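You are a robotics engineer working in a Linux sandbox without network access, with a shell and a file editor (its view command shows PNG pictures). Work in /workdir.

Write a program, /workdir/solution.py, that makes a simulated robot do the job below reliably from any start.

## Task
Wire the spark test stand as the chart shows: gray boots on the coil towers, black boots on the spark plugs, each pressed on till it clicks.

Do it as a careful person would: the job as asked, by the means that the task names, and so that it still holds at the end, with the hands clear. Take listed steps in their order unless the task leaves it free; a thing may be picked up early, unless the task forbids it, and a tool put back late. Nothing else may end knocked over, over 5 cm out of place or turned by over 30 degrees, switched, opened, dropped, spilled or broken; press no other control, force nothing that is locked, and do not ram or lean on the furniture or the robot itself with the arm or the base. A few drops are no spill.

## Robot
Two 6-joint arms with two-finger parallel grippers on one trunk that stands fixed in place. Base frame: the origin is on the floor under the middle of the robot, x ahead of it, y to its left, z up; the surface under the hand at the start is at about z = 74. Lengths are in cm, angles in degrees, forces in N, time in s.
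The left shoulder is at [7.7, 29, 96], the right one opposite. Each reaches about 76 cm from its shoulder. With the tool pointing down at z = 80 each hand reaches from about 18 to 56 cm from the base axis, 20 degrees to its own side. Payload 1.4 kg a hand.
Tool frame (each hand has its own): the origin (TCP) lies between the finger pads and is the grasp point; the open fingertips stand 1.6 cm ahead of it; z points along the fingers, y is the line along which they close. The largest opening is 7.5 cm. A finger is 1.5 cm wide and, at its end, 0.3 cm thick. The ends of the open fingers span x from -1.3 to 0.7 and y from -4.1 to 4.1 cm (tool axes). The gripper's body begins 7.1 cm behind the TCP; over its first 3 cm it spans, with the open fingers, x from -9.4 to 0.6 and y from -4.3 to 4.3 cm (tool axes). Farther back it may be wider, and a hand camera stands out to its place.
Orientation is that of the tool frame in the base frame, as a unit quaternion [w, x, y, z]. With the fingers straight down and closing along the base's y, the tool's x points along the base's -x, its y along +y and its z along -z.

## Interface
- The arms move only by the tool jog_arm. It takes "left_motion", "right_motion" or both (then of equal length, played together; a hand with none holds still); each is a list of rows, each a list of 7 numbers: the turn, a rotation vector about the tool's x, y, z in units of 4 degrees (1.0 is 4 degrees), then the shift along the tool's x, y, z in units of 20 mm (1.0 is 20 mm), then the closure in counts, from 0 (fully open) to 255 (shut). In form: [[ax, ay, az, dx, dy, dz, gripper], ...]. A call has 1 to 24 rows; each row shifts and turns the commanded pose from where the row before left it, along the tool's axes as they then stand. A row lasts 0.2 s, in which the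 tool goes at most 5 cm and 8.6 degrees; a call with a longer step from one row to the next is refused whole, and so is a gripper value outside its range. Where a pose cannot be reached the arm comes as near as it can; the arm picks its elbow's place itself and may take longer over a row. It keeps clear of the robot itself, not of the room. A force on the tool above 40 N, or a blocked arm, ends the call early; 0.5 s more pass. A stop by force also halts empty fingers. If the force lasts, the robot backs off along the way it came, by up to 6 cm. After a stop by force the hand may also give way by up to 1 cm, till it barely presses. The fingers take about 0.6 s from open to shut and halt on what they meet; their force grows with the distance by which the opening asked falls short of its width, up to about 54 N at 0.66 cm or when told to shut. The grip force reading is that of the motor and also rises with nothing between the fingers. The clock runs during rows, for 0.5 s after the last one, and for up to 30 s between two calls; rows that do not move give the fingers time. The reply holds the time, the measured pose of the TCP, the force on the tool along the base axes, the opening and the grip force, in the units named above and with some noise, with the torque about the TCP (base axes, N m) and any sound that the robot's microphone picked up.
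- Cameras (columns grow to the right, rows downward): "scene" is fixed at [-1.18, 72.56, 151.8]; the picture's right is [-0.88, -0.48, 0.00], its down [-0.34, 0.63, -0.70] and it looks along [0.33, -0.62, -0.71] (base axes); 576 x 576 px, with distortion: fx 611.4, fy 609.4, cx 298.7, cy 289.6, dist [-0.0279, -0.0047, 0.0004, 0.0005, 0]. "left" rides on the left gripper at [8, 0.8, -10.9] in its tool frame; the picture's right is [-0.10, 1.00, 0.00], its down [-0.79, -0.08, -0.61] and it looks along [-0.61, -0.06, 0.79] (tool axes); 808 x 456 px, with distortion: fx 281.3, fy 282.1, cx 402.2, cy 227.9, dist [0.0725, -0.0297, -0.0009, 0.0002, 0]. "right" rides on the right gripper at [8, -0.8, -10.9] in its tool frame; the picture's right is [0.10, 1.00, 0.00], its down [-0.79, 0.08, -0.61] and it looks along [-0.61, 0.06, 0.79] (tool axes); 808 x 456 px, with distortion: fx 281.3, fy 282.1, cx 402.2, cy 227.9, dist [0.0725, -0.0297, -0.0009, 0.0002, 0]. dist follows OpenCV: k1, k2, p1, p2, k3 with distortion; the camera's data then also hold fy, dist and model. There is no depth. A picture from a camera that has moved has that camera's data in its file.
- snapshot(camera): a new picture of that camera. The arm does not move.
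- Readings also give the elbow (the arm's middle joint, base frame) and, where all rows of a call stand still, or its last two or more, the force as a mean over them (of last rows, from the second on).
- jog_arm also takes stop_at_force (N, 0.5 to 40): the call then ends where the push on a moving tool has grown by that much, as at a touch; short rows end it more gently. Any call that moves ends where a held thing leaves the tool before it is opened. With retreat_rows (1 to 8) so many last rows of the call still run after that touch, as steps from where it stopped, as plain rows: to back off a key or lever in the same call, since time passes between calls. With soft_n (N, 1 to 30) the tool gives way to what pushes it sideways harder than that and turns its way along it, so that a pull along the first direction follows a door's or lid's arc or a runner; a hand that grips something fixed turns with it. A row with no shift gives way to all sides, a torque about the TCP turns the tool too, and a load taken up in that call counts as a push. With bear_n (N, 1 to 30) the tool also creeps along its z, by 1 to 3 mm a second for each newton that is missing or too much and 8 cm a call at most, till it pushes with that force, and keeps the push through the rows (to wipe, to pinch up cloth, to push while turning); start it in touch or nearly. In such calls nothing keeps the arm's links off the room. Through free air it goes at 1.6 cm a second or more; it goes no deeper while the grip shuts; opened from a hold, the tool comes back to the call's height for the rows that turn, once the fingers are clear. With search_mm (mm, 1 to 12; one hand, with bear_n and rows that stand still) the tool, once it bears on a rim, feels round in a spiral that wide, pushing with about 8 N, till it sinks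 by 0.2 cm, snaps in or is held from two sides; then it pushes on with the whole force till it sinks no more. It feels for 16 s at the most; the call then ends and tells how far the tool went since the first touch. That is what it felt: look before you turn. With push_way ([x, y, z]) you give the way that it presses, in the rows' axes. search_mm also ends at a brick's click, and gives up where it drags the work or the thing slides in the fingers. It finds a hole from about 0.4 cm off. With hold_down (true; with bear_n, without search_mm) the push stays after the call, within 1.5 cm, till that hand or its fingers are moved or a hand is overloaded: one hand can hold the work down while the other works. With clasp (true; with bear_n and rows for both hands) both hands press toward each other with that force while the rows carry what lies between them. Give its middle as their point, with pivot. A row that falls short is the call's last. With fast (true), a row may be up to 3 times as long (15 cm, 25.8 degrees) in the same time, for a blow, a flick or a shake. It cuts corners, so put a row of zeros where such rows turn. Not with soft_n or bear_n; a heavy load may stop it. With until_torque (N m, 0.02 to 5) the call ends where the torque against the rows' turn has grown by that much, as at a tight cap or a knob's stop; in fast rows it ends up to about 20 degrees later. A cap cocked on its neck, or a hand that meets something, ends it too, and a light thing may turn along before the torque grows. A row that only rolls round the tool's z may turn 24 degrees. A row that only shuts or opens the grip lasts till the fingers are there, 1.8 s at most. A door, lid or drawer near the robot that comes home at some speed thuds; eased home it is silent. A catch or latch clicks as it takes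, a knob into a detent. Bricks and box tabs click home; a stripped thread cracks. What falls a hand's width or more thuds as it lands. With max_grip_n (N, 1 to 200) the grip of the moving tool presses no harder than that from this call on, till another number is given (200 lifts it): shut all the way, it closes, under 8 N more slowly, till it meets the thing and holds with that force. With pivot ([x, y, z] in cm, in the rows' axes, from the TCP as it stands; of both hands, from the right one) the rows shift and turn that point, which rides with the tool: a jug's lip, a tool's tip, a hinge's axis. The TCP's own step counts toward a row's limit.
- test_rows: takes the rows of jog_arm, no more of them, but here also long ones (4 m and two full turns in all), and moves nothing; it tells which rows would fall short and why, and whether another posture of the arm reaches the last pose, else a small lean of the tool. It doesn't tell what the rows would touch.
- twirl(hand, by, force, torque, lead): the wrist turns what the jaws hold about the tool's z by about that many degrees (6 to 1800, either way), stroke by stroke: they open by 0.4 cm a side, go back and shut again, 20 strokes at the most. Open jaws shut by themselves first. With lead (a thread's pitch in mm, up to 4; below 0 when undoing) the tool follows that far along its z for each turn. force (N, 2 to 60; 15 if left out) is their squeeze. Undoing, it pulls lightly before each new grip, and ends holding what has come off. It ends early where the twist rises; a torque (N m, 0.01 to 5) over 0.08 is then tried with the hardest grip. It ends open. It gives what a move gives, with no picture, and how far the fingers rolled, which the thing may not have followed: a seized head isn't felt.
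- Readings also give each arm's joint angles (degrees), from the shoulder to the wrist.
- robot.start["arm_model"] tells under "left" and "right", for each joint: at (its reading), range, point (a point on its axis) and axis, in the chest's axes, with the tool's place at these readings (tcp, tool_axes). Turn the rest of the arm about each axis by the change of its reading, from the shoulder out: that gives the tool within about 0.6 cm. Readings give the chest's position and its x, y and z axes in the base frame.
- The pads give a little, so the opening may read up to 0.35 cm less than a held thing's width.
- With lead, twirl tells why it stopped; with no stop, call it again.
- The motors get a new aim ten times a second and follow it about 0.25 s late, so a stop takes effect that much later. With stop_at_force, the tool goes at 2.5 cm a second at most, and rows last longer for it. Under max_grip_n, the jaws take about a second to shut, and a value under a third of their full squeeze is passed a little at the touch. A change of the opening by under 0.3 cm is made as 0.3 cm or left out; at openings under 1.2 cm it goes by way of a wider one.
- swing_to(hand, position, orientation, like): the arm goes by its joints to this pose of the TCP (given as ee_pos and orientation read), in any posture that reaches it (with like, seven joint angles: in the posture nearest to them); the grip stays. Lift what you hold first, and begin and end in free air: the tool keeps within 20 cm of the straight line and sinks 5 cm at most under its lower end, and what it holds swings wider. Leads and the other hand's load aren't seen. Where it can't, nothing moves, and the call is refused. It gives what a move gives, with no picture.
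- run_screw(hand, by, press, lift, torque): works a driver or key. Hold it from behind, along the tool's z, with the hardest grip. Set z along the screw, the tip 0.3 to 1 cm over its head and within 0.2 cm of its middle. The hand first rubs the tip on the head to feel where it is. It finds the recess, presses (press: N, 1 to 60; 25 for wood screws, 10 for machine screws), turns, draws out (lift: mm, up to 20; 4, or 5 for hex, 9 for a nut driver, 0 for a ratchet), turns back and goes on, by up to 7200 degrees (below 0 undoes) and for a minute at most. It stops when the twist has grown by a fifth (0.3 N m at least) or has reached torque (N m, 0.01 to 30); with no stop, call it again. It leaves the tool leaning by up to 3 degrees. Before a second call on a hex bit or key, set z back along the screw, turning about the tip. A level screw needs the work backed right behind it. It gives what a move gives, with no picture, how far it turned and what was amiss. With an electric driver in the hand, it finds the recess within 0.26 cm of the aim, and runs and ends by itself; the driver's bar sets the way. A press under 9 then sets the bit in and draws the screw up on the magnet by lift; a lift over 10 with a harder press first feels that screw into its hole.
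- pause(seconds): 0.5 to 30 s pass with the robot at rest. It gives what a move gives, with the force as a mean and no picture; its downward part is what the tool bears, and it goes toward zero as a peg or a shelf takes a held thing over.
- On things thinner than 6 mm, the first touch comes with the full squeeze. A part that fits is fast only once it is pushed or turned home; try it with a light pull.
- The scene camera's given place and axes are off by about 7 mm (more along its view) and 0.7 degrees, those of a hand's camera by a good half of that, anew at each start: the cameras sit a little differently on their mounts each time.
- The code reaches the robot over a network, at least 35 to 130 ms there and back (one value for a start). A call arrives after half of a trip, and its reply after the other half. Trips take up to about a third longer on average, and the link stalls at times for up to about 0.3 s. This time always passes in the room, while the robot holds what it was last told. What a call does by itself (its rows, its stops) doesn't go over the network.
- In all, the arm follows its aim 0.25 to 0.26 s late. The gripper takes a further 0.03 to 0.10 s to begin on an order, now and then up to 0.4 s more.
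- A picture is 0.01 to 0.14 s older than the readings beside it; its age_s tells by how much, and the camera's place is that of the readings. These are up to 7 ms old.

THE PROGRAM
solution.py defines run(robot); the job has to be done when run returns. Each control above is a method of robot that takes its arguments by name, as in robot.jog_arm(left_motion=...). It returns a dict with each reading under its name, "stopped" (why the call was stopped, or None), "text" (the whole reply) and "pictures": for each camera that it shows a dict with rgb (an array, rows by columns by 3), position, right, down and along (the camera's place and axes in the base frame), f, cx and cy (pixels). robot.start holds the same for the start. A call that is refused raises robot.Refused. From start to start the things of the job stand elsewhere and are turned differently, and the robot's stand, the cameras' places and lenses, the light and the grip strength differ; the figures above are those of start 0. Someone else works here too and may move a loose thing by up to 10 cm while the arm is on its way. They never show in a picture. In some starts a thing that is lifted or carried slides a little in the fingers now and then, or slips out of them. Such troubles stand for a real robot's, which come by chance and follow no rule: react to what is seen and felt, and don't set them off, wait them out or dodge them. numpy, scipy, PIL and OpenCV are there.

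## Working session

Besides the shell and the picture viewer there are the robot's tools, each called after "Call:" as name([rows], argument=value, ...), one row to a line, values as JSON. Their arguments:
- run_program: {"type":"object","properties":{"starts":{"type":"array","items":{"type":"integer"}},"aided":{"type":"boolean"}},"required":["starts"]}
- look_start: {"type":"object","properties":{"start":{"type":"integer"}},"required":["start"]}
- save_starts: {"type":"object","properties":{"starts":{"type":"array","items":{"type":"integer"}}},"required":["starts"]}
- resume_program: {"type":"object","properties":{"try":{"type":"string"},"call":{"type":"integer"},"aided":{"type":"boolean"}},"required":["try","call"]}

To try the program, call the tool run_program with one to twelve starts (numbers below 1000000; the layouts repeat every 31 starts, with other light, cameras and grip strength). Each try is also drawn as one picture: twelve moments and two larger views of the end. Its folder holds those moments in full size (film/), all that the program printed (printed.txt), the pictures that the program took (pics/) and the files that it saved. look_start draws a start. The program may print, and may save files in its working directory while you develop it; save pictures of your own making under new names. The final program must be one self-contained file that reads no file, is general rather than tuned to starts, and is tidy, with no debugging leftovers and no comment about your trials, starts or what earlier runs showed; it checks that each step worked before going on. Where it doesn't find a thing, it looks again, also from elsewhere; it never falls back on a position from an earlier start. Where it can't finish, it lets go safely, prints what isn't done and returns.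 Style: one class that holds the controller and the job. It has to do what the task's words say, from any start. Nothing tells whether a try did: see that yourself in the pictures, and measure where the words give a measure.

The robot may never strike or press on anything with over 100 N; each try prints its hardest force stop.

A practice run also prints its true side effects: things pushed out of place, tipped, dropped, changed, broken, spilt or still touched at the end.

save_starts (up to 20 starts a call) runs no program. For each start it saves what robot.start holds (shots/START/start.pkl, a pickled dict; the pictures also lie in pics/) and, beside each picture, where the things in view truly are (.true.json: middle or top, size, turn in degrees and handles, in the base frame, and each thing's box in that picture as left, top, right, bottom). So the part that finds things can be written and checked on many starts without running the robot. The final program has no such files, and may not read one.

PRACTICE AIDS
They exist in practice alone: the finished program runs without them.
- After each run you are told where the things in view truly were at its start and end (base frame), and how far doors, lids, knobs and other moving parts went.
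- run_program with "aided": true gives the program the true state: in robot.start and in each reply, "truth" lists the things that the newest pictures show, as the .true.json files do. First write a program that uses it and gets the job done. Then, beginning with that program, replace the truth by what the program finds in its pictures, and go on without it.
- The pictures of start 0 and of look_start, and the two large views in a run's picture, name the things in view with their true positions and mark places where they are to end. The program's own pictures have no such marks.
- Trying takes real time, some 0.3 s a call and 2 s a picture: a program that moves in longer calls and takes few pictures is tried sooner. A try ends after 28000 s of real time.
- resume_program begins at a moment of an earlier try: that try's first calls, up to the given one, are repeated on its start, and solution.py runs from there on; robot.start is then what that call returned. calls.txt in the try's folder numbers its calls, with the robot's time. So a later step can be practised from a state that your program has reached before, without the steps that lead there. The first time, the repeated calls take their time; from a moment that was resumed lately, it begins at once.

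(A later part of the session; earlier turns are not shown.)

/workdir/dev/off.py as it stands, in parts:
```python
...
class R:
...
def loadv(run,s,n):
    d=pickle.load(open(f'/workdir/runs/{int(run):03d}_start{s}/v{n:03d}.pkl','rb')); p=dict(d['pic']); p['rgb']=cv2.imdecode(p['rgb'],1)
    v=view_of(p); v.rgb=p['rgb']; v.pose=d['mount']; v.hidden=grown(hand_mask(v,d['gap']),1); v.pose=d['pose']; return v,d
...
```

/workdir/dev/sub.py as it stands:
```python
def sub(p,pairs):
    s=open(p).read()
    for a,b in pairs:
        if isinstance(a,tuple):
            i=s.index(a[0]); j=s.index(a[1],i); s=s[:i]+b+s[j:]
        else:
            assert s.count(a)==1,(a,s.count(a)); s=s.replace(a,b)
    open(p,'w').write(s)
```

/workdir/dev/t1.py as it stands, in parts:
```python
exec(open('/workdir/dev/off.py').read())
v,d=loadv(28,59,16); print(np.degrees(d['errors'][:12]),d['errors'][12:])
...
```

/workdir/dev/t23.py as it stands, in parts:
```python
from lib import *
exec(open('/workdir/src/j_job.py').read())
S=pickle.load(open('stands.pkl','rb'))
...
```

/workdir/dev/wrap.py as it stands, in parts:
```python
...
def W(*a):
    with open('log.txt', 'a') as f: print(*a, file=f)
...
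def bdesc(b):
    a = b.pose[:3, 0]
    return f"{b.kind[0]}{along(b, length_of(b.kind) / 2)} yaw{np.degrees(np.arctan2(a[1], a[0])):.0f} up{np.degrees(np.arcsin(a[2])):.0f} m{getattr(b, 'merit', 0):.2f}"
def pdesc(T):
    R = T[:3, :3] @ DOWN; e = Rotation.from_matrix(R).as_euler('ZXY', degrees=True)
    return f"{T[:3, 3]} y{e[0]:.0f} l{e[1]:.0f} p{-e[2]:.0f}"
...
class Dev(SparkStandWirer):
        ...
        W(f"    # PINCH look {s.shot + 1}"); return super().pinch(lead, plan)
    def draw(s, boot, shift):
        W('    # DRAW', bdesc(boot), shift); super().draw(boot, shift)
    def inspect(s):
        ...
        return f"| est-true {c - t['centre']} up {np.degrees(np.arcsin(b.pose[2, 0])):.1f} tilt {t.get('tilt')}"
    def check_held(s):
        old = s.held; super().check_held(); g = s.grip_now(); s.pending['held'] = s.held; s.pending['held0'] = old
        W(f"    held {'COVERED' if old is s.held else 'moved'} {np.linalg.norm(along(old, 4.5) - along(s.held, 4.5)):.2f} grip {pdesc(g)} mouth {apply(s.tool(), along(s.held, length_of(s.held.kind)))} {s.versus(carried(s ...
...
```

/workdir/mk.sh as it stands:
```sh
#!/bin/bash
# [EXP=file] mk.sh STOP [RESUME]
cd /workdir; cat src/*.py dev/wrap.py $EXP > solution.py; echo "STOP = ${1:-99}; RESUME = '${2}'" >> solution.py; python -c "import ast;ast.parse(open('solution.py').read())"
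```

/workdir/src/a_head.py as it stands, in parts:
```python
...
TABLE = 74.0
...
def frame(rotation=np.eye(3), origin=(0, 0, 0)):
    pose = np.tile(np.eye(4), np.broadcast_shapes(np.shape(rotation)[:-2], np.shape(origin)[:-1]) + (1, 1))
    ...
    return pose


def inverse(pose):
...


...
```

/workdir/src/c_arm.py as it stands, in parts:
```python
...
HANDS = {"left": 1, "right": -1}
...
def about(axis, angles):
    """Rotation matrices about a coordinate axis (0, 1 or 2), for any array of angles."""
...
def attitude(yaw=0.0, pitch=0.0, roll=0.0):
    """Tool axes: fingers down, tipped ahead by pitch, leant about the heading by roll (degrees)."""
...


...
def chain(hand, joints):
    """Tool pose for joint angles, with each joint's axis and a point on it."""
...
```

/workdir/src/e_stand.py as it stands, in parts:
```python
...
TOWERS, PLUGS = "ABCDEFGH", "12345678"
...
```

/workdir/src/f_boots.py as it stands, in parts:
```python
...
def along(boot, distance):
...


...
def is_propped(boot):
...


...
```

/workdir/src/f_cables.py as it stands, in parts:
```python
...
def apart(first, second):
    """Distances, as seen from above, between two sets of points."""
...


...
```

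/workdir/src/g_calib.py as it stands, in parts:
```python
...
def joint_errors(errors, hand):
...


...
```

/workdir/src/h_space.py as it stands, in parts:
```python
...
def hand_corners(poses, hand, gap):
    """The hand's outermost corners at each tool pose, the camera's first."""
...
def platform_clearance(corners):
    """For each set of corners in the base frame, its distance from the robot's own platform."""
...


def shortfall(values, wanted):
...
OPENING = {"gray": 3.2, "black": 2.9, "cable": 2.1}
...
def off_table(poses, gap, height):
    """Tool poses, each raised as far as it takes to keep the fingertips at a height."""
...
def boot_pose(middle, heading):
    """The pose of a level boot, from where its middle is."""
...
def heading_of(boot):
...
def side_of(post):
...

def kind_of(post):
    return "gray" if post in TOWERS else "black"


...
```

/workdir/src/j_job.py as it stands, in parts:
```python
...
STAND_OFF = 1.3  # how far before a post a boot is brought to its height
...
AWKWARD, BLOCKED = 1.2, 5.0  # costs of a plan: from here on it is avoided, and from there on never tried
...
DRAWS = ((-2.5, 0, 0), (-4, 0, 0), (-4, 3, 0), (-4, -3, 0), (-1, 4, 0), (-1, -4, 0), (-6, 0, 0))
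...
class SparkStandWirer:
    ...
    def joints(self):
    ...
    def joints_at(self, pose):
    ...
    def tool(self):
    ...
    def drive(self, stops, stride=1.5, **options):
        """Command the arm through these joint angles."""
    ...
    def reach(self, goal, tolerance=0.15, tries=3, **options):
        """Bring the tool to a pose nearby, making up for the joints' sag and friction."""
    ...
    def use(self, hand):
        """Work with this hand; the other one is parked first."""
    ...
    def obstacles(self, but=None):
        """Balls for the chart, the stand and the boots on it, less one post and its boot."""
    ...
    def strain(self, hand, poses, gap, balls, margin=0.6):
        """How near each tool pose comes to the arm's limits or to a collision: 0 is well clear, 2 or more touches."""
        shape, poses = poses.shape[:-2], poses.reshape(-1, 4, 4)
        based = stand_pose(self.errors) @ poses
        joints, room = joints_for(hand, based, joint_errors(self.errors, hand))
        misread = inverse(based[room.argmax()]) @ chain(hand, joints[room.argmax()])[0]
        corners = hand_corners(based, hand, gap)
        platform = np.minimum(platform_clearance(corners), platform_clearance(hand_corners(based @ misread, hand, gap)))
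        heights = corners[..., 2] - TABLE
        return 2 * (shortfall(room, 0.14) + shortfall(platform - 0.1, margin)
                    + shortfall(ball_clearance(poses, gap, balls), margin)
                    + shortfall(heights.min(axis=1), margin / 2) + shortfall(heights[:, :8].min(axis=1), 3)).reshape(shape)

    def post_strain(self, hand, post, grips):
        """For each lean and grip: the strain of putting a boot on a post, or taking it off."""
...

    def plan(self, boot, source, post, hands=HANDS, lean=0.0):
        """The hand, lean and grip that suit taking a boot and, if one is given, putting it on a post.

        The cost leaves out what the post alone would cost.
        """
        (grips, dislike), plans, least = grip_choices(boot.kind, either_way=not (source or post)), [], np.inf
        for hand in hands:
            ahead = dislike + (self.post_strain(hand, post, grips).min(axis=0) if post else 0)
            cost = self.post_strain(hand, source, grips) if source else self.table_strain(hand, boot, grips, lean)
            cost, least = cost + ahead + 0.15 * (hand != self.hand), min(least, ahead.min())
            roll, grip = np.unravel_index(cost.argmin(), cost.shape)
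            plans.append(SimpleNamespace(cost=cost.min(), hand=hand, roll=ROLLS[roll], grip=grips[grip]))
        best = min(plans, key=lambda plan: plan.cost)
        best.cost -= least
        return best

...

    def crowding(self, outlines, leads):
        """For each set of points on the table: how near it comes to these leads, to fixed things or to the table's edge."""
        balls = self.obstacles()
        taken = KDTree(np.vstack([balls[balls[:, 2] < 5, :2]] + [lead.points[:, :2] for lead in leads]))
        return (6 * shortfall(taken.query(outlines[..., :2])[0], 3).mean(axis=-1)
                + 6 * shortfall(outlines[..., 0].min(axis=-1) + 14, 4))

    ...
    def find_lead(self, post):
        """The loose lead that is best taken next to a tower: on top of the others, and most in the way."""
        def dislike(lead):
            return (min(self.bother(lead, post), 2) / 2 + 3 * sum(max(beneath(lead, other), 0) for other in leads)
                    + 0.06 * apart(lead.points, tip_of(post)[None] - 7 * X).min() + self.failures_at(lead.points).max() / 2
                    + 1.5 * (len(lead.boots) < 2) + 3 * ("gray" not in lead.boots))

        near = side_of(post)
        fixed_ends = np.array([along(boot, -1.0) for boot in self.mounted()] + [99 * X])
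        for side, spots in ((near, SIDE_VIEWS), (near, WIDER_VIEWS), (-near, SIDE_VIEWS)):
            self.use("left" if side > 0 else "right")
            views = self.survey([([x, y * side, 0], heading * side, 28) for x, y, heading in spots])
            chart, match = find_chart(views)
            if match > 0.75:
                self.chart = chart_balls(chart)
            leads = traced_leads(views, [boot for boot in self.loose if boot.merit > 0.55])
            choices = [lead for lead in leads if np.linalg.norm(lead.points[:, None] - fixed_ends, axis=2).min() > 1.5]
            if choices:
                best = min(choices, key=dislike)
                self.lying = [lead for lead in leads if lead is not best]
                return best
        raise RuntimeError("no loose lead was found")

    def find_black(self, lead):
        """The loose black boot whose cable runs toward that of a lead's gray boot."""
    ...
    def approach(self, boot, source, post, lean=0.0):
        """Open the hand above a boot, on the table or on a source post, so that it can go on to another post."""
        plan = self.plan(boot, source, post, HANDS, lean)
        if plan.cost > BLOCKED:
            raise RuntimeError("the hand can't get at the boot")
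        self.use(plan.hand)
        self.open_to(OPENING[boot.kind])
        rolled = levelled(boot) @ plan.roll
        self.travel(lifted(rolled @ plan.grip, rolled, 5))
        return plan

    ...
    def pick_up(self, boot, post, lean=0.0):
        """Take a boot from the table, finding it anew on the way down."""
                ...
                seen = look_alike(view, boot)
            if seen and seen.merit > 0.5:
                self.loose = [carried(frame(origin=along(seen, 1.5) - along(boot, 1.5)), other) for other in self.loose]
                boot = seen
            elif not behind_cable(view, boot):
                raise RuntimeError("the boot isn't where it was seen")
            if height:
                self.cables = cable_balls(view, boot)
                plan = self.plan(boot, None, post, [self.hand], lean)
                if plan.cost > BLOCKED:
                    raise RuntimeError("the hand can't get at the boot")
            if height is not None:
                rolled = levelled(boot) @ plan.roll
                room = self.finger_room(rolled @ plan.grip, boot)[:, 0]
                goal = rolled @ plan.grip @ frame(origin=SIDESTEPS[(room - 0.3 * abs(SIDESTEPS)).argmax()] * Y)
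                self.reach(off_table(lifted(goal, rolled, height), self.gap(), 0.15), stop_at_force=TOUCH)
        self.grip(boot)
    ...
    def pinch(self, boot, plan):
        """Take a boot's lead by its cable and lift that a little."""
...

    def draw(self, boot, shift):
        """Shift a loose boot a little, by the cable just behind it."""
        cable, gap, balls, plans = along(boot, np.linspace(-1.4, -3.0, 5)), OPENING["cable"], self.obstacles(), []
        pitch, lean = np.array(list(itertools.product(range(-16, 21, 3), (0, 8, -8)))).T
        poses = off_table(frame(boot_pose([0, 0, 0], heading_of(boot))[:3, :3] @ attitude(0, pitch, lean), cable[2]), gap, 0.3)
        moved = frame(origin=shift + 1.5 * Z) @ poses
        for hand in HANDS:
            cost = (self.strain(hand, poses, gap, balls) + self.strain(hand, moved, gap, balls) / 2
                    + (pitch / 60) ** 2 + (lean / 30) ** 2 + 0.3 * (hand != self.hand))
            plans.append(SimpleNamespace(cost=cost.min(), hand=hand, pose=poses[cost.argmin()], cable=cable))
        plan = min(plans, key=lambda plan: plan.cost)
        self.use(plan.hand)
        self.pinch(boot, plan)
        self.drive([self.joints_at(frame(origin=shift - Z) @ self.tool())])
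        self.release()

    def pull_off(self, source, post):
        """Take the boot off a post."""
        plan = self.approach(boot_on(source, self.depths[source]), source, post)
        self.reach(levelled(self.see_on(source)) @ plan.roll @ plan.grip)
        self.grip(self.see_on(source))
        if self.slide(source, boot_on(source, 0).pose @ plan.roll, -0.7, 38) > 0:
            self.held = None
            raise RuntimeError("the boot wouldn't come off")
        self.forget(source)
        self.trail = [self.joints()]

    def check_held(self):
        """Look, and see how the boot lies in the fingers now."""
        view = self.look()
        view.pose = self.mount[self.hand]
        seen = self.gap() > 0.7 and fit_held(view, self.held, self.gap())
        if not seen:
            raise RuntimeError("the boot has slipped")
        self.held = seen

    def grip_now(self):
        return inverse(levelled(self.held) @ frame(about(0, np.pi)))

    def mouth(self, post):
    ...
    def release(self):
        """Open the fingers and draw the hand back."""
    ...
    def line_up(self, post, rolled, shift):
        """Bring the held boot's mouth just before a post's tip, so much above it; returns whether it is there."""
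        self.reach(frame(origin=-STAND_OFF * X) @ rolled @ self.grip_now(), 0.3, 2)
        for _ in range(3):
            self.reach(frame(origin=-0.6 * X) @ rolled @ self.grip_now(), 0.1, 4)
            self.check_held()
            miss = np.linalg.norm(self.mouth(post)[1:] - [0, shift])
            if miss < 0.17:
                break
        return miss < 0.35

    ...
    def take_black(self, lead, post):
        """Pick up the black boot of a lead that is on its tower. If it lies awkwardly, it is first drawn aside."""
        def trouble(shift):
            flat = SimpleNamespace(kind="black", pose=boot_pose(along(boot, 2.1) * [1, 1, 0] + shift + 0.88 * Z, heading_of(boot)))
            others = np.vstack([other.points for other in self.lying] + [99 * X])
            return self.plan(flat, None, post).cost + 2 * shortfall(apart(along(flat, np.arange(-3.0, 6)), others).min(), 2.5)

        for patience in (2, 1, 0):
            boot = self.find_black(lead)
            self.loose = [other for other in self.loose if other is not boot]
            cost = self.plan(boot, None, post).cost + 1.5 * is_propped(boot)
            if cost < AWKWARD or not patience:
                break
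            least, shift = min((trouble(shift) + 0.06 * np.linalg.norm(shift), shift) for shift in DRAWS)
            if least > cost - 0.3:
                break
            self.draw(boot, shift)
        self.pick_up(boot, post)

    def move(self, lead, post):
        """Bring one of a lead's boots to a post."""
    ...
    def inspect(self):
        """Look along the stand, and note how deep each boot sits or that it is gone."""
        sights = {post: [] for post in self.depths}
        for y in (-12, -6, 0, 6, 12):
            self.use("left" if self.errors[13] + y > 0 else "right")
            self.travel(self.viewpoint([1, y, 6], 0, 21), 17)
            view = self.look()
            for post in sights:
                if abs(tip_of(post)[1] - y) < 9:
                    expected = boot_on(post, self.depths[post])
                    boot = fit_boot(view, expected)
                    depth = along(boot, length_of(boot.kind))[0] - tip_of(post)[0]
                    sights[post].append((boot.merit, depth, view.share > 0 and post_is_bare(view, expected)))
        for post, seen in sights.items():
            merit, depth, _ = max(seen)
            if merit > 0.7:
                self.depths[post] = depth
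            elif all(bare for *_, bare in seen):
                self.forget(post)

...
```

```bash
cd /workdir; grep -ln "test_rows" -r dev old 2>/dev/null | head; grep -h "out of reach\|itself" runs/*/log.txt | cut -c1-330 | sort | uniq -c | sort -rn | head -12
```

```text
dev/e9.py
      1       !! call 814 None ["left hand out of reach, approached as far as the arm can: row 1 (row 1: the arm would meet the robot's body; short by 1.2 cm and 0.0 degrees)", 'stops so far: 1, the hardest at 40 N']
      1       !! call 813 None ["left hand out of reach, approached as far as the arm can: row 17 (row 17: the arm would meet the robot's body; short by 0.6 cm and 0.0 degrees)", 'stops so far: 1, the hardest at 40 N']
      1       !! call 665 None ["right hand out of reach, approached as far as the arm can: row 2 (row 2: the arm can't take that pose from this posture; short by 0.7 cm and 0.0 degrees)"]
      1       !! call 44 None ["right hand out of reach, approached as far as the arm can: row 2 (row 2: the arm would meet the robot's body; short by 0.7 cm and 0.0 degrees)"]
      1       !! call 42 None ["right hand out of reach, approached as far as the arm can: row 1 (row 1: the arm would meet the robot's body; short by 0.8 cm and 1.0 degrees)"]
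      1       !! call 41 None ["right hand out of reach, approached as far as the arm can: row 12 (row 12: the arm would meet the robot's body; short by 0.5 cm and 0.0 degrees)"]
      1       !! call 289 None ["right hand out of reach, approached as far as the arm can: row 1 (row 1: the arm would meet the robot's body; short by 2.5 cm and 0.0 degrees)"]
      1       !! call 288 None ["right hand out of reach, approached as far as the arm can: row 12 (row 12: the arm would meet the robot's body; short by 0.5 cm and 0.0 degrees)"]
      1       !! call 118 None ["right hand out of reach, approached as far as the arm can: row 1 (row 1: the arm would meet the robot's body; short by 0.6 cm and 1.0 degrees)"]
```

```bash
cd /workdir; cat dev/e9.py | head -50; grep -l "robot's body" runs/*/log.txt; ls -la dev/e9.py; ls runs | head -40
```

```text
import re
def run(robot):
    d=Dev(robot); h='left'; log=open('log.txt','w')
    d.shut(h,190)
    d.move('right',[30,-50,101],DOWN)
    c=d.cmd[h]
    for p,a in [([31,-8,95],-90),([31,-8,95],-60),([31,5,95],-90),([28,-8,95],-150),([28,-8,95],150)]:
        print(p,a,np.degrees(joints_for(h,frame(attitude(a),p))[0]).round(),robot.test_rows(left_motion=d.rows(h,p,attitude(a),step=99,turn=999))['text'],file=log); d.cmd[h]=c
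    d.move(h,[30,-10,96],attitude(-100))
    d.move(h,[29,-14,96],attitude(-180))
    for name,y,a in [('front',-14,(-180,0))]:
      for z in [88,87.5,87,86.5,86,85,84,83,82,81,80,79,78,77,76,74]:
        c=d.cmd[h]; R=attitude(*a)
        rows=d.rows(h,[29,y,z],R,step=99,turn=999)
        xs=[29]+[28-.55*k for k in range(23)]
        for x in xs[1:]: rows+=d.rows(h,[x,y,z],R)
        d.cmd[h]=c
        t=robot.test_rows(left_motion=rows)['text']
        m=re.search(r'\(row (\d+): (.*?); short by ([\d.]+) cm and ([\d.]+)',t)
        print(name,z,(round(xs[int(m[1])-1]+float(m[3])-16.2,2),m[1],m[2],m[3],m[4]) if m else t,file=log)
runs/012_start3/log.txt
runs/013_start3/log.txt
runs/014_start3/log.txt
runs/020_start24/log.txt
runs/020_start5/log.txt
runs/023_start0/log.txt
runs/026_start73/log.txt
-rw-r--r-- 1 agent agent 1067 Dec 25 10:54 dev/e9.py
002_start1
004_start1
005_start1
006_start1
007_start1
008_start1
009_start1
010_start1
011_start0
011_start10
011_start2
011_start3
011_start5
011_start6
011_start7
011_start9
012_start3
013_start3
014_start3
015_start0
015_start3
015_start6
015_start9
016_start0
016_start3
016_start6
016_start9
017_start0
017_start2
017_start3
017_start6
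018_start1
018_start2
018_start5
018_start8
019_start0
019_start12
019_start16
019_start18
019_start2
```

```bash
cd /workdir; cp -r src old/src_v28; cat > /tmp/e.py <<'E'
import sys; sys.path.insert(0,'/workdir/dev')
from sub import sub
sub('/workdir/src/j_job.py',[
('''        misread = inverse(based[room.argmax()]) @ chain(hand, joints[room.argmax()])[0]
        corners = hand_corners(based, hand, gap)
        platform = np.minimum(platform_clearance(corners), platform_clearance(hand_corners(based @ misread, hand, gap)))
        heights = corners[..., 2] - TABLE
''','''        read = based @ inverse(based[room.argmax()]) @ chain(hand, joints[room.argmax()])[0]
        platform = np.minimum(*(platform_clearance(hand_corners(frame(axes[:, :3, :3], read[:, :3, 3]), hand, gap))
                                for axes in (based, read)))
        heights = hand_corners(poses, hand, gap)[..., 2]
'''),
('''    def plan(self, boot, source, post, hands=HANDS, lean=0.0):
        """The hand, lean and grip that suit taking a boot and, if one is given, putting it on a post.

        The cost leaves out what the post alone would cost.
        """
''','''    def plan(self, boot, source, post, lean=0.0, same_hand=False):
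        """The hand, lean and grip that suit taking a boot and, if one is given, putting it on a post.

        A gray boot is left to the hand that works on its side. The cost leaves out what the post alone would cost.
        """
'''),
('''        for hand in hands:
            ahead = dislike''','''        for hand in [self.hand] if same_hand or boot.kind == "gray" else HANDS:
            ahead = dislike'''),
('plan = self.plan(boot, source, post, HANDS, lean)','plan = self.plan(boot, source, post, lean)'),
('plan = self.plan(boot, None, post, [self.hand], lean)','plan = self.plan(boot, None, post, lean, same_hand=True)'),
('self.use("left" if side > 0 else "right")\n            views','self.use(hand_at(side))\n            views'),
('self.use("left" if side > 0 else "right")\n        junction','self.use(hand_at(side))\n        junction'),
('self.use("left" if self.errors[13] + y > 0 else "right")','self.use(hand_at(self.errors[13] + y))'),
('''        """Take the boot off a post."""
''','''        """Take the boot off a post."""
        if source in TOWERS:
            self.use(hand_at(side_of(source)))
'''),
(('    def draw(self, boot, shift):','    def pull_off('),'''    def draw(self, boot, plan):
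        """Shift a loose boot a little, by the cable just behind it."""
        self.use(plan.hand)
        self.pinch(boot, plan)
        self.drive([self.joints_at(frame(origin=plan.shift - Z) @ self.tool())])
        self.release()

'''),
('''    def crowding(self''','''    def plan_draw(self, boot, shift):
        """Where a hand best pinches the cable behind a loose boot, to shift it by so much."""
        cable, gap, balls, plans = along(boot, np.linspace(-1.4, -3.0, 5)), OPENING["cable"], self.obstacles(), []
        swing, pitch, lean = np.array(list(itertools.product((0, 18, -18), range(-16, 21, 3), (0, 8, -8)))).T
        poses = off_table(frame(attitude(np.degrees(heading_of(boot)) + swing, pitch, lean), cable[2]), gap, 0.3)
        moved = frame(origin=shift + 1.5 * Z) @ poses
        for hand in HANDS:
            cost = (self.strain(hand, poses, gap, balls) + self.strain(hand, moved, gap, balls) / 2
                    + (swing / 30) ** 2 + (pitch / 60) ** 2 + (lean / 30) ** 2 + 0.3 * (hand != self.hand))
            plans.append(SimpleNamespace(cost=cost.min(), hand=hand, pose=poses[cost.argmin()], cable=cable, shift=shift))
        return min(plans, key=lambda plan: plan.cost)

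    def crowding(self'''),
(('        def trouble(shift):','        self.pick_up(boot, post)\n\n    def move'),'''        def trouble(draw):
            flat = SimpleNamespace(kind="black", pose=boot_pose(along(boot, 2.1) * [1, 1, 0] + draw.shift + 0.88 * Z, heading_of(boot)))
            others = np.vstack([other.points for other in self.lying] + [99 * X])
            return (self.plan(flat, None, post).cost + 0.06 * np.linalg.norm(draw.shift) + 0.5 * draw.cost
                    + 2 * shortfall(apart(along(flat, np.arange(-3.0, 6)), others).min(), 2.5))

        for patience in (2, 1, 0):
            boot = self.find_black(lead)
            self.loose = [other for other in self.loose if other is not boot]
            cost = self.plan(boot, None, post).cost + 1.5 * is_propped(boot)
            if cost < AWKWARD or not patience:
                break
            draw = min((self.plan_draw(boot, shift) for shift in DRAWS), key=trouble)
            if draw.cost > BLOCKED or trouble(draw) > cost - 0.2:
                break
            self.draw(boot, draw)
'''),
('''    def check_held(self):
        """Look, and see how the boot lies in the fingers now."""''','''    def check_held(self, post):
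        """Look, and see how the boot lies in the fingers now, and that it can go on a post like that."""'''),
('''        self.held = seen

''','''        self.held = seen
        if self.post_strain(self.hand, post, self.grip_now()[None]).min() > 2 * BLOCKED:
            raise RuntimeError("the boot has turned in the fingers")

'''),
('''        self.reach(frame(origin=-STAND_OFF * X) @ rolled @ self.grip_now(), 0.3, 2)
        for _ in range(3):
            self.reach(frame(origin=-0.6 * X) @ rolled @ self.grip_now(), 0.1, 4)
            self.check_held()
''','''        self.reach(frame(origin=-STAND_OFF * X) @ rolled @ self.grip_now(), 0.3, 2)
        for _ in range(3):
            if not self.reply["stopped"]:
                self.reach(frame(origin=-0.6 * X) @ rolled @ self.grip_now(), 0.1, 4)
            if self.reply["stopped"]:
                raise RuntimeError("the hand met something before the post")
            self.check_held(post)
'''),
('''        self.check_held()
        for shift''','''        self.check_held(post)
        for shift'''),
])
sub('/workdir/src/h_space.py',[('''def kind_of(post):''','''def hand_at(y):
    return "left" if y > 0 else "right"


def kind_of(post):''')])
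sub('/workdir/dev/wrap.py',[("""    def draw(s, boot, shift):
        W('    # DRAW', bdesc(boot), shift); super().draw(boot, shift)""","""    def draw(s, boot, plan):
        W('    # DRAW', bdesc(boot), plan.shift, plan.hand, round(plan.cost, 2), pdesc(plan.pose)); super().draw(boot, plan)"""),
("def check_held(s):\n        old = s.held; super().check_held();","def check_held(s, post):\n        old = s.held; super().check_held(post);")])
E
python /tmp/e.py; ./mk.sh 99; sed -n '/def take_black/,/def move/p' src/j_job.py; cat > /tmp/t2.py <<'E'
exec(open('/workdir/dev/off.py').read())
v,e=loadv(28,59,16); d=Dev(R()); d.errors=e['errors']; d.hand=e['hand']; d.depths=e['depths']; d.offset={h:joint_errors(d.errors,h).copy() for h in HANDS}
boot=SimpleNamespace(kind='black',pose=frame(about(2,np.radians(15)),[-3.07,9.52,.84])@frame(origin=-2.585*X))
d.plan(boot,None,'3')
for s in DRAWS:
    p=d.plan_draw(boot,s); print(s,p.hand,p.cost,pdesc(p.pose))
pitch=np.arange(-31,40,3)
for post in 'D3':
  g=frame(attitude(0,pitch,0*pitch),[2.3 if post=='D' else 2.9,0,.9]); print(d.post_strain('left',post,g).min(0))
E
python /tmp/t2.py
```

```text
    def take_black(self, lead, post):
        """Pick up the black boot of a lead that is on its tower. If it lies awkwardly, it is first drawn aside."""
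        def trouble(draw):
            flat = SimpleNamespace(kind="black", pose=boot_pose(along(boot, 2.1) * [1, 1, 0] + draw.shift + 0.88 * Z, heading_of(boot)))
            others = np.vstack([other.points for other in self.lying] + [99 * X])
            return (self.plan(flat, None, post).cost + 0.06 * np.linalg.norm(draw.shift) + 0.5 * draw.cost
                    + 2 * shortfall(apart(along(flat, np.arange(-3.0, 6)), others).min(), 2.5))

        for patience in (2, 1, 0):
            boot = self.find_black(lead)
            self.loose = [other for other in self.loose if other is not boot]
            cost = self.plan(boot, None, post).cost + 1.5 * is_propped(boot)
            if cost < AWKWARD or not patience:
                break
            draw = min((self.plan_draw(boot, shift) for shift in DRAWS), key=trouble)
            if draw.cost > BLOCKED or trouble(draw) > cost - 0.2:
                break
            self.draw(boot, draw)
        self.pick_up(boot, post)

    def move(self, lead, post):
    plan b[-3.07  9.52  0.84] yaw15 up0 m0.00 -> right cost 1.17 grip [2.05 0.   0.96] y-0 l0 p9 cpu 0.5
(-2.5, 0, 0) left 0.2775304452939048 [-7.69  8.28  1.79] y15 l0 p-10
(-4, 0, 0) left 0.2775304452939048 [-7.69  8.28  1.79] y15 l0 p-10
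(-4, 3, 0) left 0.2775304452939048 [-7.69  8.28  1.79] y15 l0 p-10
(-4, -3, 0) left 0.2775304452939048 [-7.69  8.28  1.79] y15 l0 p-10
(-1, 4, 0) left 0.2775304452939048 [-7.69  8.28  1.79] y15 l0 p-10
(-1, -4, 0) left 0.2775304452939048 [-7.69  8.28  1.79] y15 l0 p-10
(-6, 0, 0) right 0.6880422097751635 [-7.69  8.28  1.79] y-3 l0 p-10
[89.19 83.52 68.79 61.03 48.73 37.16 28.27 20.72 14.22 10.13  9.99  6.55  5.72  2.88  1.72  4.49  8.67 14.28 20.51 39.2  51.39 44.44 38.78 50.32]
[10.18  5.49  2.47  1.05  0.33  0.02  0.    0.    0.    0.    0.    0.    0.    0.    0.    0.    0.    0.    0.    0.    0.    0.    0.    0.  ]
```

```bash
cd /workdir; timeout 500 python dev/smoke.py 23 12 8 31 2>&1 | tail -5
```

```text
    # LAY (1, 1.3)
    # NOTE c0 look 0 None
== op 3 inspect look 1
    # INSPECT 
[('A', 'A'), ('A', '3'), ('B', 'B'), ('B', '2'), ('C', 'C'), ('C', '1'), ('D', 'D'), ('D', '6'), ('E', 'E'), ('E', '4'), ('F', 'F'), ('F', '7'), ('G', 'G'), ('G', '8'), ('H', 'H'), ('H', '5')]
```

Call:
run_program(starts=[90,83,105,177,41,44,45,46])

```text
start 90: the program ran to its end; ended at 1599 s after 1149 calls; force stops 2, the hardest at 40 N; side effects: none; picture: runs/029_start90/film.png
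truly, at the start (base frame, cm): red ignition lead middle [22.8, 35.1, 74.5]; gray boot middle [19.7, 25.5, 75.0], turned 20.0 degrees; black boot middle [24.0, 24.6, 74.9], turned 101.0 degrees; red ignition lead middle [29.4, -30.2, 74.5]; gray boot middle [23.8, -22.3, 75.0], turned 53.0 degrees; black boot middle [27.3, -19.6, 74.9], turned 98.0 degrees; red ignition lead middle [31.9, 43.4, 74.5]; gray boot middle [31.6, 33.3, 75.0], turned 37.0 degrees; black boot middle [36.0, 33.6, 74.9], turned -170.0 degrees; red ignition lead middle [36.2, -36.4, 74.5]; gray boot middle [32.6, -27.0, 75.0], turned 130.0 degrees; black boot middle [36.9, -25.8, 74.9], turned 30.0 degrees; red ignition lead middle [47.9, 30.4, 74.5]; gray boot middle [48.6, 20.7, 75.1], turned 59.0 degrees; black boot middle [53.1, 21.0, 74.9], turned 93.0 degrees; red ignition lead middle [50.1, -22.5, 74.5]
truly, at the end (base frame, cm): red ignition lead middle [24.6, 1.3, 82.7]; gray boot middle [30.8, 6.0, 77.8], turned 1.0 degrees; black boot middle [36.7, -2.0, 84.4], turned 94.0 degrees; red ignition lead middle [24.7, -3.2, 82.1]; gray boot middle [30.8, -2.0, 77.8], turned 87.0 degrees; black boot middle [36.7, -6.0, 84.4], turned 88.0 degrees; red ignition lead middle [24.2, 15.1, 82.1]; gray boot middle [30.7, 10.0, 77.8], turned 88.0 degrees; black boot middle [36.7, 18.0, 84.4], turned 138.0 degrees; red ignition lead middle [25.3, 2.1, 82.8]; gray boot middle [30.8, 2.0, 77.8], turned -98.0 degrees; black boot middle [36.7, 5.9, 84.4], turned 89.0 degrees; red ignition lead middle [24.5, 15.0, 82.1]; gray boot middle [30.8, 14.0, 77.8], turned 94.0 degrees; black boot middle [36.7, 14.0, 84.4], turned 93.0 degrees; red ignition lead middle [24.5, -8.9, 83.0]
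move B B: the boot has turned in the fingers
All leads are wired.
op 21 t 1598.6 real 3240 16 on

start 83: the program ran to its end; ended at 1478 s after 1017 calls; force stops 0; side effects: none; picture: runs/029_start83/film.png
truly, at the start (base frame, cm): red ignition lead middle [32.3, 44.8, 74.7]; gray boot middle [25.6, 37.0, 75.0], turned 146.0 degrees; black boot middle [30.7, 34.3, 75.0], turned -120.0 degrees; red ignition lead middle [29.1, -26.1, 74.5]; gray boot middle [25.2, -16.8, 75.0], turned 27.0 degrees; black boot middle [29.4, -15.5, 74.9], turned 35.0 degrees; red ignition lead middle [36.2, 41.1, 74.8]; gray boot middle [36.1, 31.0, 75.0], turned -169.0 degrees; black boot middle [39.6, 31.2, 74.9], turned -172.0 degrees; red ignition lead middle [33.5, -15.3, 74.5]; gray boot middle [28.7, -6.4, 75.0], turned 33.0 degrees; black boot middle [32.8, -4.8, 74.9], turned 41.0 degrees; red ignition lead middle [48.9, 44.6, 74.5]; gray boot middle [47.3, 34.7, 75.0], turned 29.0 degrees; black boot middle [51.7, 34.4, 74.9], turned 110.0 degrees; red ignition lead middle [43.6, -25.3, 74.5]
truly, at the end (base frame, cm): red ignition lead middle [29.3, 20.3, 82.2]; gray boot middle [35.8, 15.0, 77.8], turned 89.0 degrees; black boot middle [41.7, 23.0, 84.4], turned 94.0 degrees; red ignition lead middle [29.4, -0.9, 82.2]; gray boot middle [35.8, 3.0, 77.8], turned -138.0 degrees; black boot middle [41.7, -1.1, 84.4], turned 87.0 degrees; red ignition lead middle [29.7, 21.2, 81.9]; gray boot middle [35.8, 19.0, 77.8], turned 89.0 degrees; black boot middle [41.7, 19.0, 84.4], turned 92.0 degrees; red ignition lead middle [30.3, 7.1, 82.8]; gray boot middle [35.8, 7.0, 77.8], turned -160.0 degrees; black boot middle [41.7, 10.9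, 84.4], turned 90.0 degrees; red ignition lead middle [29.8, 6.7, 82.5]; gray boot middle [35.8, 11.0, 77.8], turned 34.0 degrees; black boot middle [41.7, 3.0, 84.4], turned 90.0 degrees; red ignition lead middle [29.3, -4.7, 82.2]
All leads are wired.
op 20 t 1477.9 real 2936 16 on

start 105: the program ran to its end; ended at 2101 s after 1206 calls; force stops 1, the hardest at 40 N; side effects: ht lead is still touched; ht lead is still touched; picture: runs/029_start105/film.png
truly, at the start (base frame, cm): red ignition lead middle [32.8, 26.2, 74.5]; gray boot middle [30.6, 17.9, 75.0], turned -4.0 degrees; black boot middle [32.9, 15.2, 74.9], turned 156.0 degrees; red ignition lead middle [27.6, -29.2, 74.5]; gray boot middle [25.4, -19.4, 75.0], turned 17.0 degrees; black boot middle [29.8, -18.9, 74.9], turned 25.0 degrees; red ignition lead middle [38.4, 38.7, 74.5]; gray boot middle [35.6, 29.0, 75.0], turned 15.0 degrees; black boot middle [40.0, 28.2, 74.9], turned 133.0 degrees; red ignition lead middle [37.2, -35.2, 74.5]; gray boot middle [36.7, -25.1, 75.0], turned 8.0 degrees; black boot middle [41.1, -25.3, 74.9], turned 16.0 degrees; red ignition lead middle [64.4, 25.4, 74.8]; gray boot middle [57.0, 18.8, 75.0], turned 142.0 degrees; black boot middle [58.6, 16.9, 74.9], turned 129.0 degrees; red ignition lead middle [51.8, -28.7, 74.5]
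truly, at the end (base frame, cm): red ignition lead middle [30.1, 0.7, 81.8]; gray boot middle [35.8, 6.0, 77.8], turned -72.0 degrees; black boot middle [41.7, -2.0, 84.4], turned 93.0 degrees; red ignition lead middle [29.8, 2.1, 81.6]; gray boot middle [35.8, 2.0, 77.8], turned -36.0 degrees; black boot middle [41.7, 5.9, 84.4], turned 90.0 degrees; red ignition lead middle [29.3, 15.4, 81.4]; gray boot middle [35.8, 10.0, 77.8], turned 83.0 degrees; black boot middle [41.7, 18.0, 84.4], turned 95.0 degrees; red ignition lead middle [29.3, -5.8, 82.1]; gray boot middle [35.8, -2.0, 77.8], turned -91.0 degrees; black boot middle [41.7, -6.0, 84.3], turned 81.0 degrees; red ignition lead middle [32.1, 22.7, 74.9]; gray boot middle [35.6, 17.9, 77.5], turned -109.0 degrees; black boot middle [35.0, 12.7, 74.9], turned -171.0 degrees; red ignition lead middle [29.3, -9.7, 82.0]
move A A: the boot isn't where it was seen
move A A: the boot isn't where it was seen
move A A: the cable isn't where it was seen
move A A: the arm was stopped on its way
move A A: no loose lead was found
move A 3: the black boot wasn't found
move A 3: the fingers missed the cable
op 25 t 2100.7 real 3879 15 on

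start 177: the program ran to its end; ended at 1016 s after 619 calls; force stops 1, the hardest at 48 N; side effects: none; picture: runs/029_start177/film.png
truly, at the start (base frame, cm): red ignition lead middle [27.7, 16.6, 75.1]; gray boot middle [23.1, 7.7, 75.0], turned 147.0 degrees; black boot middle [27.4, 6.1, 74.8], turned 162.0 degrees; red ignition lead middle [29.7, -30.5, 74.5]; gray boot middle [22.6, -23.3, 75.0], turned 48.0 degrees; black boot middle [26.0, -20.5, 74.9], turned 129.0 degrees; red ignition lead middle [30.7, 30.8, 74.5]; gray boot middle [31.5, 20.8, 75.0], turned -164.0 degrees; black boot middle [35.8, 21.6, 74.9], turned 53.0 degrees; red ignition lead middle [37.7, -41.4, 74.5]; gray boot middle [32.2, -32.9, 75.1], turned -106.0 degrees; black boot middle [35.0, -31.3, 74.9], turned -157.0 degrees; red ignition lead middle [46.8, 23.1, 74.5]; gray boot middle [45.7, 13.0, 75.0], turned 32.0 degrees; black boot middle [49.9, 13.1, 74.9], turned 8.0 degrees; red ignition lead middle [50.1, -45.1, 74.9]
truly, at the end (base frame, cm): red ignition lead middle [23.7, -0.9, 82.0]; gray boot middle [30.8, -4.0, 77.8], turned -90.0 degrees; black boot middle [36.0, 0.0, 84.3], turned -115.0 degrees; red ignition lead middle [24.6, -5.6, 83.1]; gray boot middle [30.8, -8.0, 77.8], turned -150.0 degrees; black boot middle [36.6, -4.0, 84.4], turned 93.0 degrees; red ignition lead middle [30.7, 30.8, 74.5]; gray boot middle [31.5, 20.8, 75.0], turned -166.0 degrees; black boot middle [35.8, 21.6, 74.9], turned 53.0 degrees; red ignition lead middle [23.9, 4.2, 75.0]; gray boot middle [29.0, -3.8, 75.5], turned 123.0 degrees; black boot middle [27.7, -5.3, 74.9], turned -21.0 degrees; red ignition lead middle [46.8, 23.1, 74.5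]; gray boot middle [45.7, 13.0, 75.0], turned 32.0 degrees; black boot middle [49.9, 13.1, 74.9], turned 8.0 degrees; red ignition lead middle [50.1, -45.1, 75.0]
move E 4: the cable isn't where it was seen
move E 4: the fingers didn't get down beside the boot
move F 5: the boot has come off 5
move F 5: the fingers missed the cable
move F 5: the black boot wasn't found
move F 5: the black boot wasn't found
move F 5: the hand can't get at the boot
op 14 t 1015.6 real 2264 5 on

start 41: the program ran to its end; ended at 1415 s after 1025 calls; force stops 0; side effects: none; picture: runs/029_start41/film.png
truly, at the start (base frame, cm): red ignition lead middle [29.8, 29.2, 74.5]; gray boot middle [28.5, 19.2, 75.0], turned 31.0 degrees; black boot middle [32.9, 19.1, 74.9], turned 111.0 degrees; red ignition lead middle [32.6, -34.5, 74.5]; gray boot middle [26.3, -26.5, 75.0], turned 43.0 degrees; black boot middle [30.0, -24.2, 74.9], turned 51.0 degrees; red ignition lead middle [39.3, 41.9, 74.5]; gray boot middle [38.2, 31.8, 75.0], turned 32.0 degrees; black boot middle [42.6, 31.8, 74.9], turned 112.0 degrees; red ignition lead middle [35.3, -23.3, 74.5]; gray boot middle [28.6, -15.8, 75.0], turned 46.0 degrees; black boot middle [32.2, -13.2, 74.9], turned 54.0 degrees; red ignition lead middle [53.8, 28.8, 74.7]; gray boot middle [52.4, 18.9, 75.0], turned -175.0 degrees; black boot middle [56.5, 18.6, 74.9], turned -177.0 degrees; red ignition lead middle [53.9, -24.2, 74.5]
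truly, at the end (base frame, cm): red ignition lead middle [29.7, 1.5, 82.6]; gray boot middle [35.8, 6.0, 77.8], turned -48.0 degrees; black boot middle [41.7, -2.0, 84.4], turned 92.0 degrees; red ignition lead middle [29.4, -5.9, 82.3]; gray boot middle [35.8, -2.0, 77.8], turned -126.0 degrees; black boot middle [41.7, -6.0, 84.4], turned 89.0 degrees; red ignition lead middle [29.3, 15.4, 82.1]; gray boot middle [35.8, 10.0, 77.8], turned 82.0 degrees; black boot middle [41.7, 18.0, 84.3], turned 95.0 degrees; red ignition lead middle [30.3, 2.2, 82.7]; gray boot middle [35.8, 2.0, 77.8], turned -84.0 degrees; black boot middle [41.7, 6.0, 84.4], turned 89.0 degrees; red ignition lead middle [29.7, 13.1, 81.7]; gray boot middle [35.8, 18.0, 77.8], turned 91.0 degrees; black boot middle [41.7, 10.0, 84.3], turned 94.0 degrees; red ignition lead middle [29.3, -9.6, 82.3]
All leads are wired.
op 20 t 1414.9 real 2891 16 on

start 44: the program ran to its end; ended at 1503 s after 1041 calls; force stops 0; side effects: none; picture: runs/029_start44/film.png
truly, at the start (base frame, cm): red ignition lead middle [21.7, 33.8, 74.5]; gray boot middle [23.5, 23.9, 75.0], turned -166.0 degrees; black boot middle [27.8, 25.2, 74.9], turned -159.0 degrees; red ignition lead middle [26.9, -30.1, 74.8]; gray boot middle [22.7, -21.0, 75.1], turned -119.0 degrees; black boot middle [19.7, -22.4, 74.9], turned -119.0 degrees; red ignition lead middle [36.5, 42.4, 74.5]; gray boot middle [35.5, 32.4, 75.0], turned 32.0 degrees; black boot middle [39.9, 32.4, 74.9], turned 113.0 degrees; red ignition lead middle [33.8, -26.1, 74.5]; gray boot middle [33.0, -16.0, 75.0], turned 18.0 degrees; black boot middle [37.5, -16.3, 74.9], turned 115.0 degrees; red ignition lead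 middle [50.4, 45.0, 74.5]; gray boot middle [46.5, 35.7, 75.0], turned 16.0 degrees; black boot middle [50.8, 34.4, 74.9], turned 96.0 degrees; red ignition lead middle [48.8, -14.3, 74.7]
truly, at the end (base frame, cm): red ignition lead middle [29.8, 6.7, 82.4]; gray boot middle [35.8, 11.0, 77.8], turned -69.0 degrees; black boot middle [41.7, 3.1, 84.4], turned 90.0 degrees; red ignition lead middle [29.4, -0.7, 82.4]; gray boot middle [35.8, 3.0, 77.8], turned -142.0 degrees; black boot middle [41.7, -1.0, 84.4], turned 85.0 degrees; red ignition lead middle [29.3, 20.4, 82.0]; gray boot middle [35.8, 15.0, 77.8], turned 79.0 degrees; black boot middle [41.7, 23.0, 84.4], turned 93.0 degrees; red ignition lead middle [30.3, 7.1, 82.7]; gray boot middle [35.8, 7.0, 77.8], turned -113.0 degrees; black boot middle [41.7, 10.9, 84.4], turned 91.0 degrees; red ignition lead middle [29.6, 20.9, 81.8]; gray boot middle [35.8, 19.0, 77.8], turned 88.0 degrees; black boot middle [41.7, 19.0, 84.4], turned 92.0 degrees; red ignition lead middle [29.8, 1.3, 82.4]
move F 5: the arm was stopped on its way
All leads are wired.
op 21 t 1502.7 real 2998 16 on

start 45: the program ran to its end; ended at 1382 s after 1000 calls; force stops 0; side effects: none; picture: runs/029_start45/film.png
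truly, at the start (base frame, cm): red ignition lead middle [29.9, 33.4, 74.8]; gray boot middle [24.7, 24.7, 75.1], turned 13.0 degrees; black boot middle [28.8, 23.0, 74.9], turned -17.0 degrees; red ignition lead middle [31.4, -13.5, 74.5]; gray boot middle [25.7, -5.1, 75.0], turned 39.0 degrees; black boot middle [29.6, -3.0, 74.9], turned 47.0 degrees; red ignition lead middle [32.7, 42.8, 74.5]; gray boot middle [30.5, 32.9, 75.1], turned 39.0 degrees; black boot middle [34.9, 32.4, 74.9], turned 28.0 degrees; red ignition lead middle [39.6, -29.4, 74.5]; gray boot middle [37.7, -19.5, 75.0], turned 16.0 degrees; black boot middle [42.1, -19.1, 74.9], turned 24.0 degrees; red ignition lead middle [54.5, 33.2, 75.4]; gray boot middle [57.1, 23.4, 75.1], turned -169.0 degrees; black boot middle [61.2, 25.2, 74.9], turned -150.0 degrees; red ignition lead middle [47.8, -25.8, 74.5]
truly, at the end (base frame, cm): red ignition lead middle [30.1, 7.3, 82.9]; gray boot middle [35.8, 11.0, 77.8], turned 52.0 degrees; black boot middle [41.7, 3.1, 84.4], turned 89.0 degrees; red ignition lead middle [30.4, 7.7, 83.0]; gray boot middle [35.8, 7.0, 77.8], turned 176.0 degrees; black boot middle [41.7, 11.0, 84.4], turned 90.0 degrees; red ignition lead middle [29.3, 20.4, 82.1]; gray boot middle [35.8, 15.0, 77.8], turned 88.0 degrees; black boot middle [41.7, 23.0, 84.4], turned 92.0 degrees; red ignition lead middle [29.3, -0.8, 82.4]; gray boot middle [35.8, 3.0, 77.8], turned -160.0 degrees; black boot middle [41.7, -1.0, 84.3], turned -85.0 degrees; red ignition lead middle [30.0, 21.8, 81.8]; gray boot middle [35.8, 19.0, 77.8], turned 89.0 degrees; black boot middle [41.7, 19.0, 84.3], turned 92.0 degrees; red ignition lead middle [29.3, -4.8, 82.1]
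All leads are wired.
op 20 t 1381.7 real 2816 16 on

start 46: the program ran to its end; ended at 1596 s after 1081 calls; force stops 1, the hardest at 40 N; side effects: none; picture: runs/029_start46/film.png
truly, at the start (base frame, cm): red ignition lead middle [22.9, 22.2, 74.5]; gray boot middle [25.1, 12.4, 75.0], turned 51.0 degrees; black boot middle [29.3, 13.8, 74.9], turned 132.0 degrees; red ignition lead middle [29.8, -28.3, 74.5]; gray boot middle [28.2, -18.4, 75.0], turned 16.0 degrees; black boot middle [32.7, -18.1, 74.9], turned 143.0 degrees; red ignition lead middle [36.9, 29.0, 74.5]; gray boot middle [37.2, 18.9, 75.0], turned 40.0 degrees; black boot middle [41.6, 19.4, 74.9], turned 120.0 degrees; red ignition lead middle [35.9, -37.8, 74.6]; gray boot middle [29.1, -29.8, 75.4], turned 166.0 degrees; black boot middle [35.4, -27.0, 74.9], turned 17.0 degrees; red ignition lead middle [57.4, 20.7, 74.5]; gray boot middle [52.4, 11.9, 75.0], turned 9.0 degrees; black boot middle [56.5, 10.2, 74.9], turned 89.0 degrees; red ignition lead middle [63.2, -30.8, 74.5]
truly, at the end (base frame, cm): black boot middle [41.6, -11.9, 84.4], turned 101.0 degrees; red ignition lead middle [29.1, 1.6, 82.1]; red ignition lead middle [29.4, -15.9, 82.2]; black boot middle [41.7, -16.0, 84.3], turned 80.0 degrees; red ignition lead middle [29.5, 5.5, 82.3]; gray boot middle [35.7, 4.0, 77.8], turned 95.0 degrees; gray boot middle [35.8, -20.0, 77.8], turned -105.0 degrees; black boot middle [41.7, -8.0, 84.4], turned 92.0 degrees; red ignition lead middle [68.9, 23.8, 74.5]; gray boot middle [62.5, 16.0, 75.0], turned -1.0 degrees; black boot middle [66.2, 13.6, 74.9], turned 79.0 degrees; red ignition lead middle [29.3, -19.7, 82.3]; black boot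 middle [41.7, -20.1, 84.4], turned 87.0 degrees
move H H: the arm was stopped on its way
move C C: the boot has turned in the fingers
move A A: the hand can't get at the boot
move A A: the hand can't get at the boot
move A A: the hand can't get at the boot
move A A: the hand can't get at the boot
move A A: the hand can't get at the boot
op 23 t 1596.3 real 2966 14 on
```

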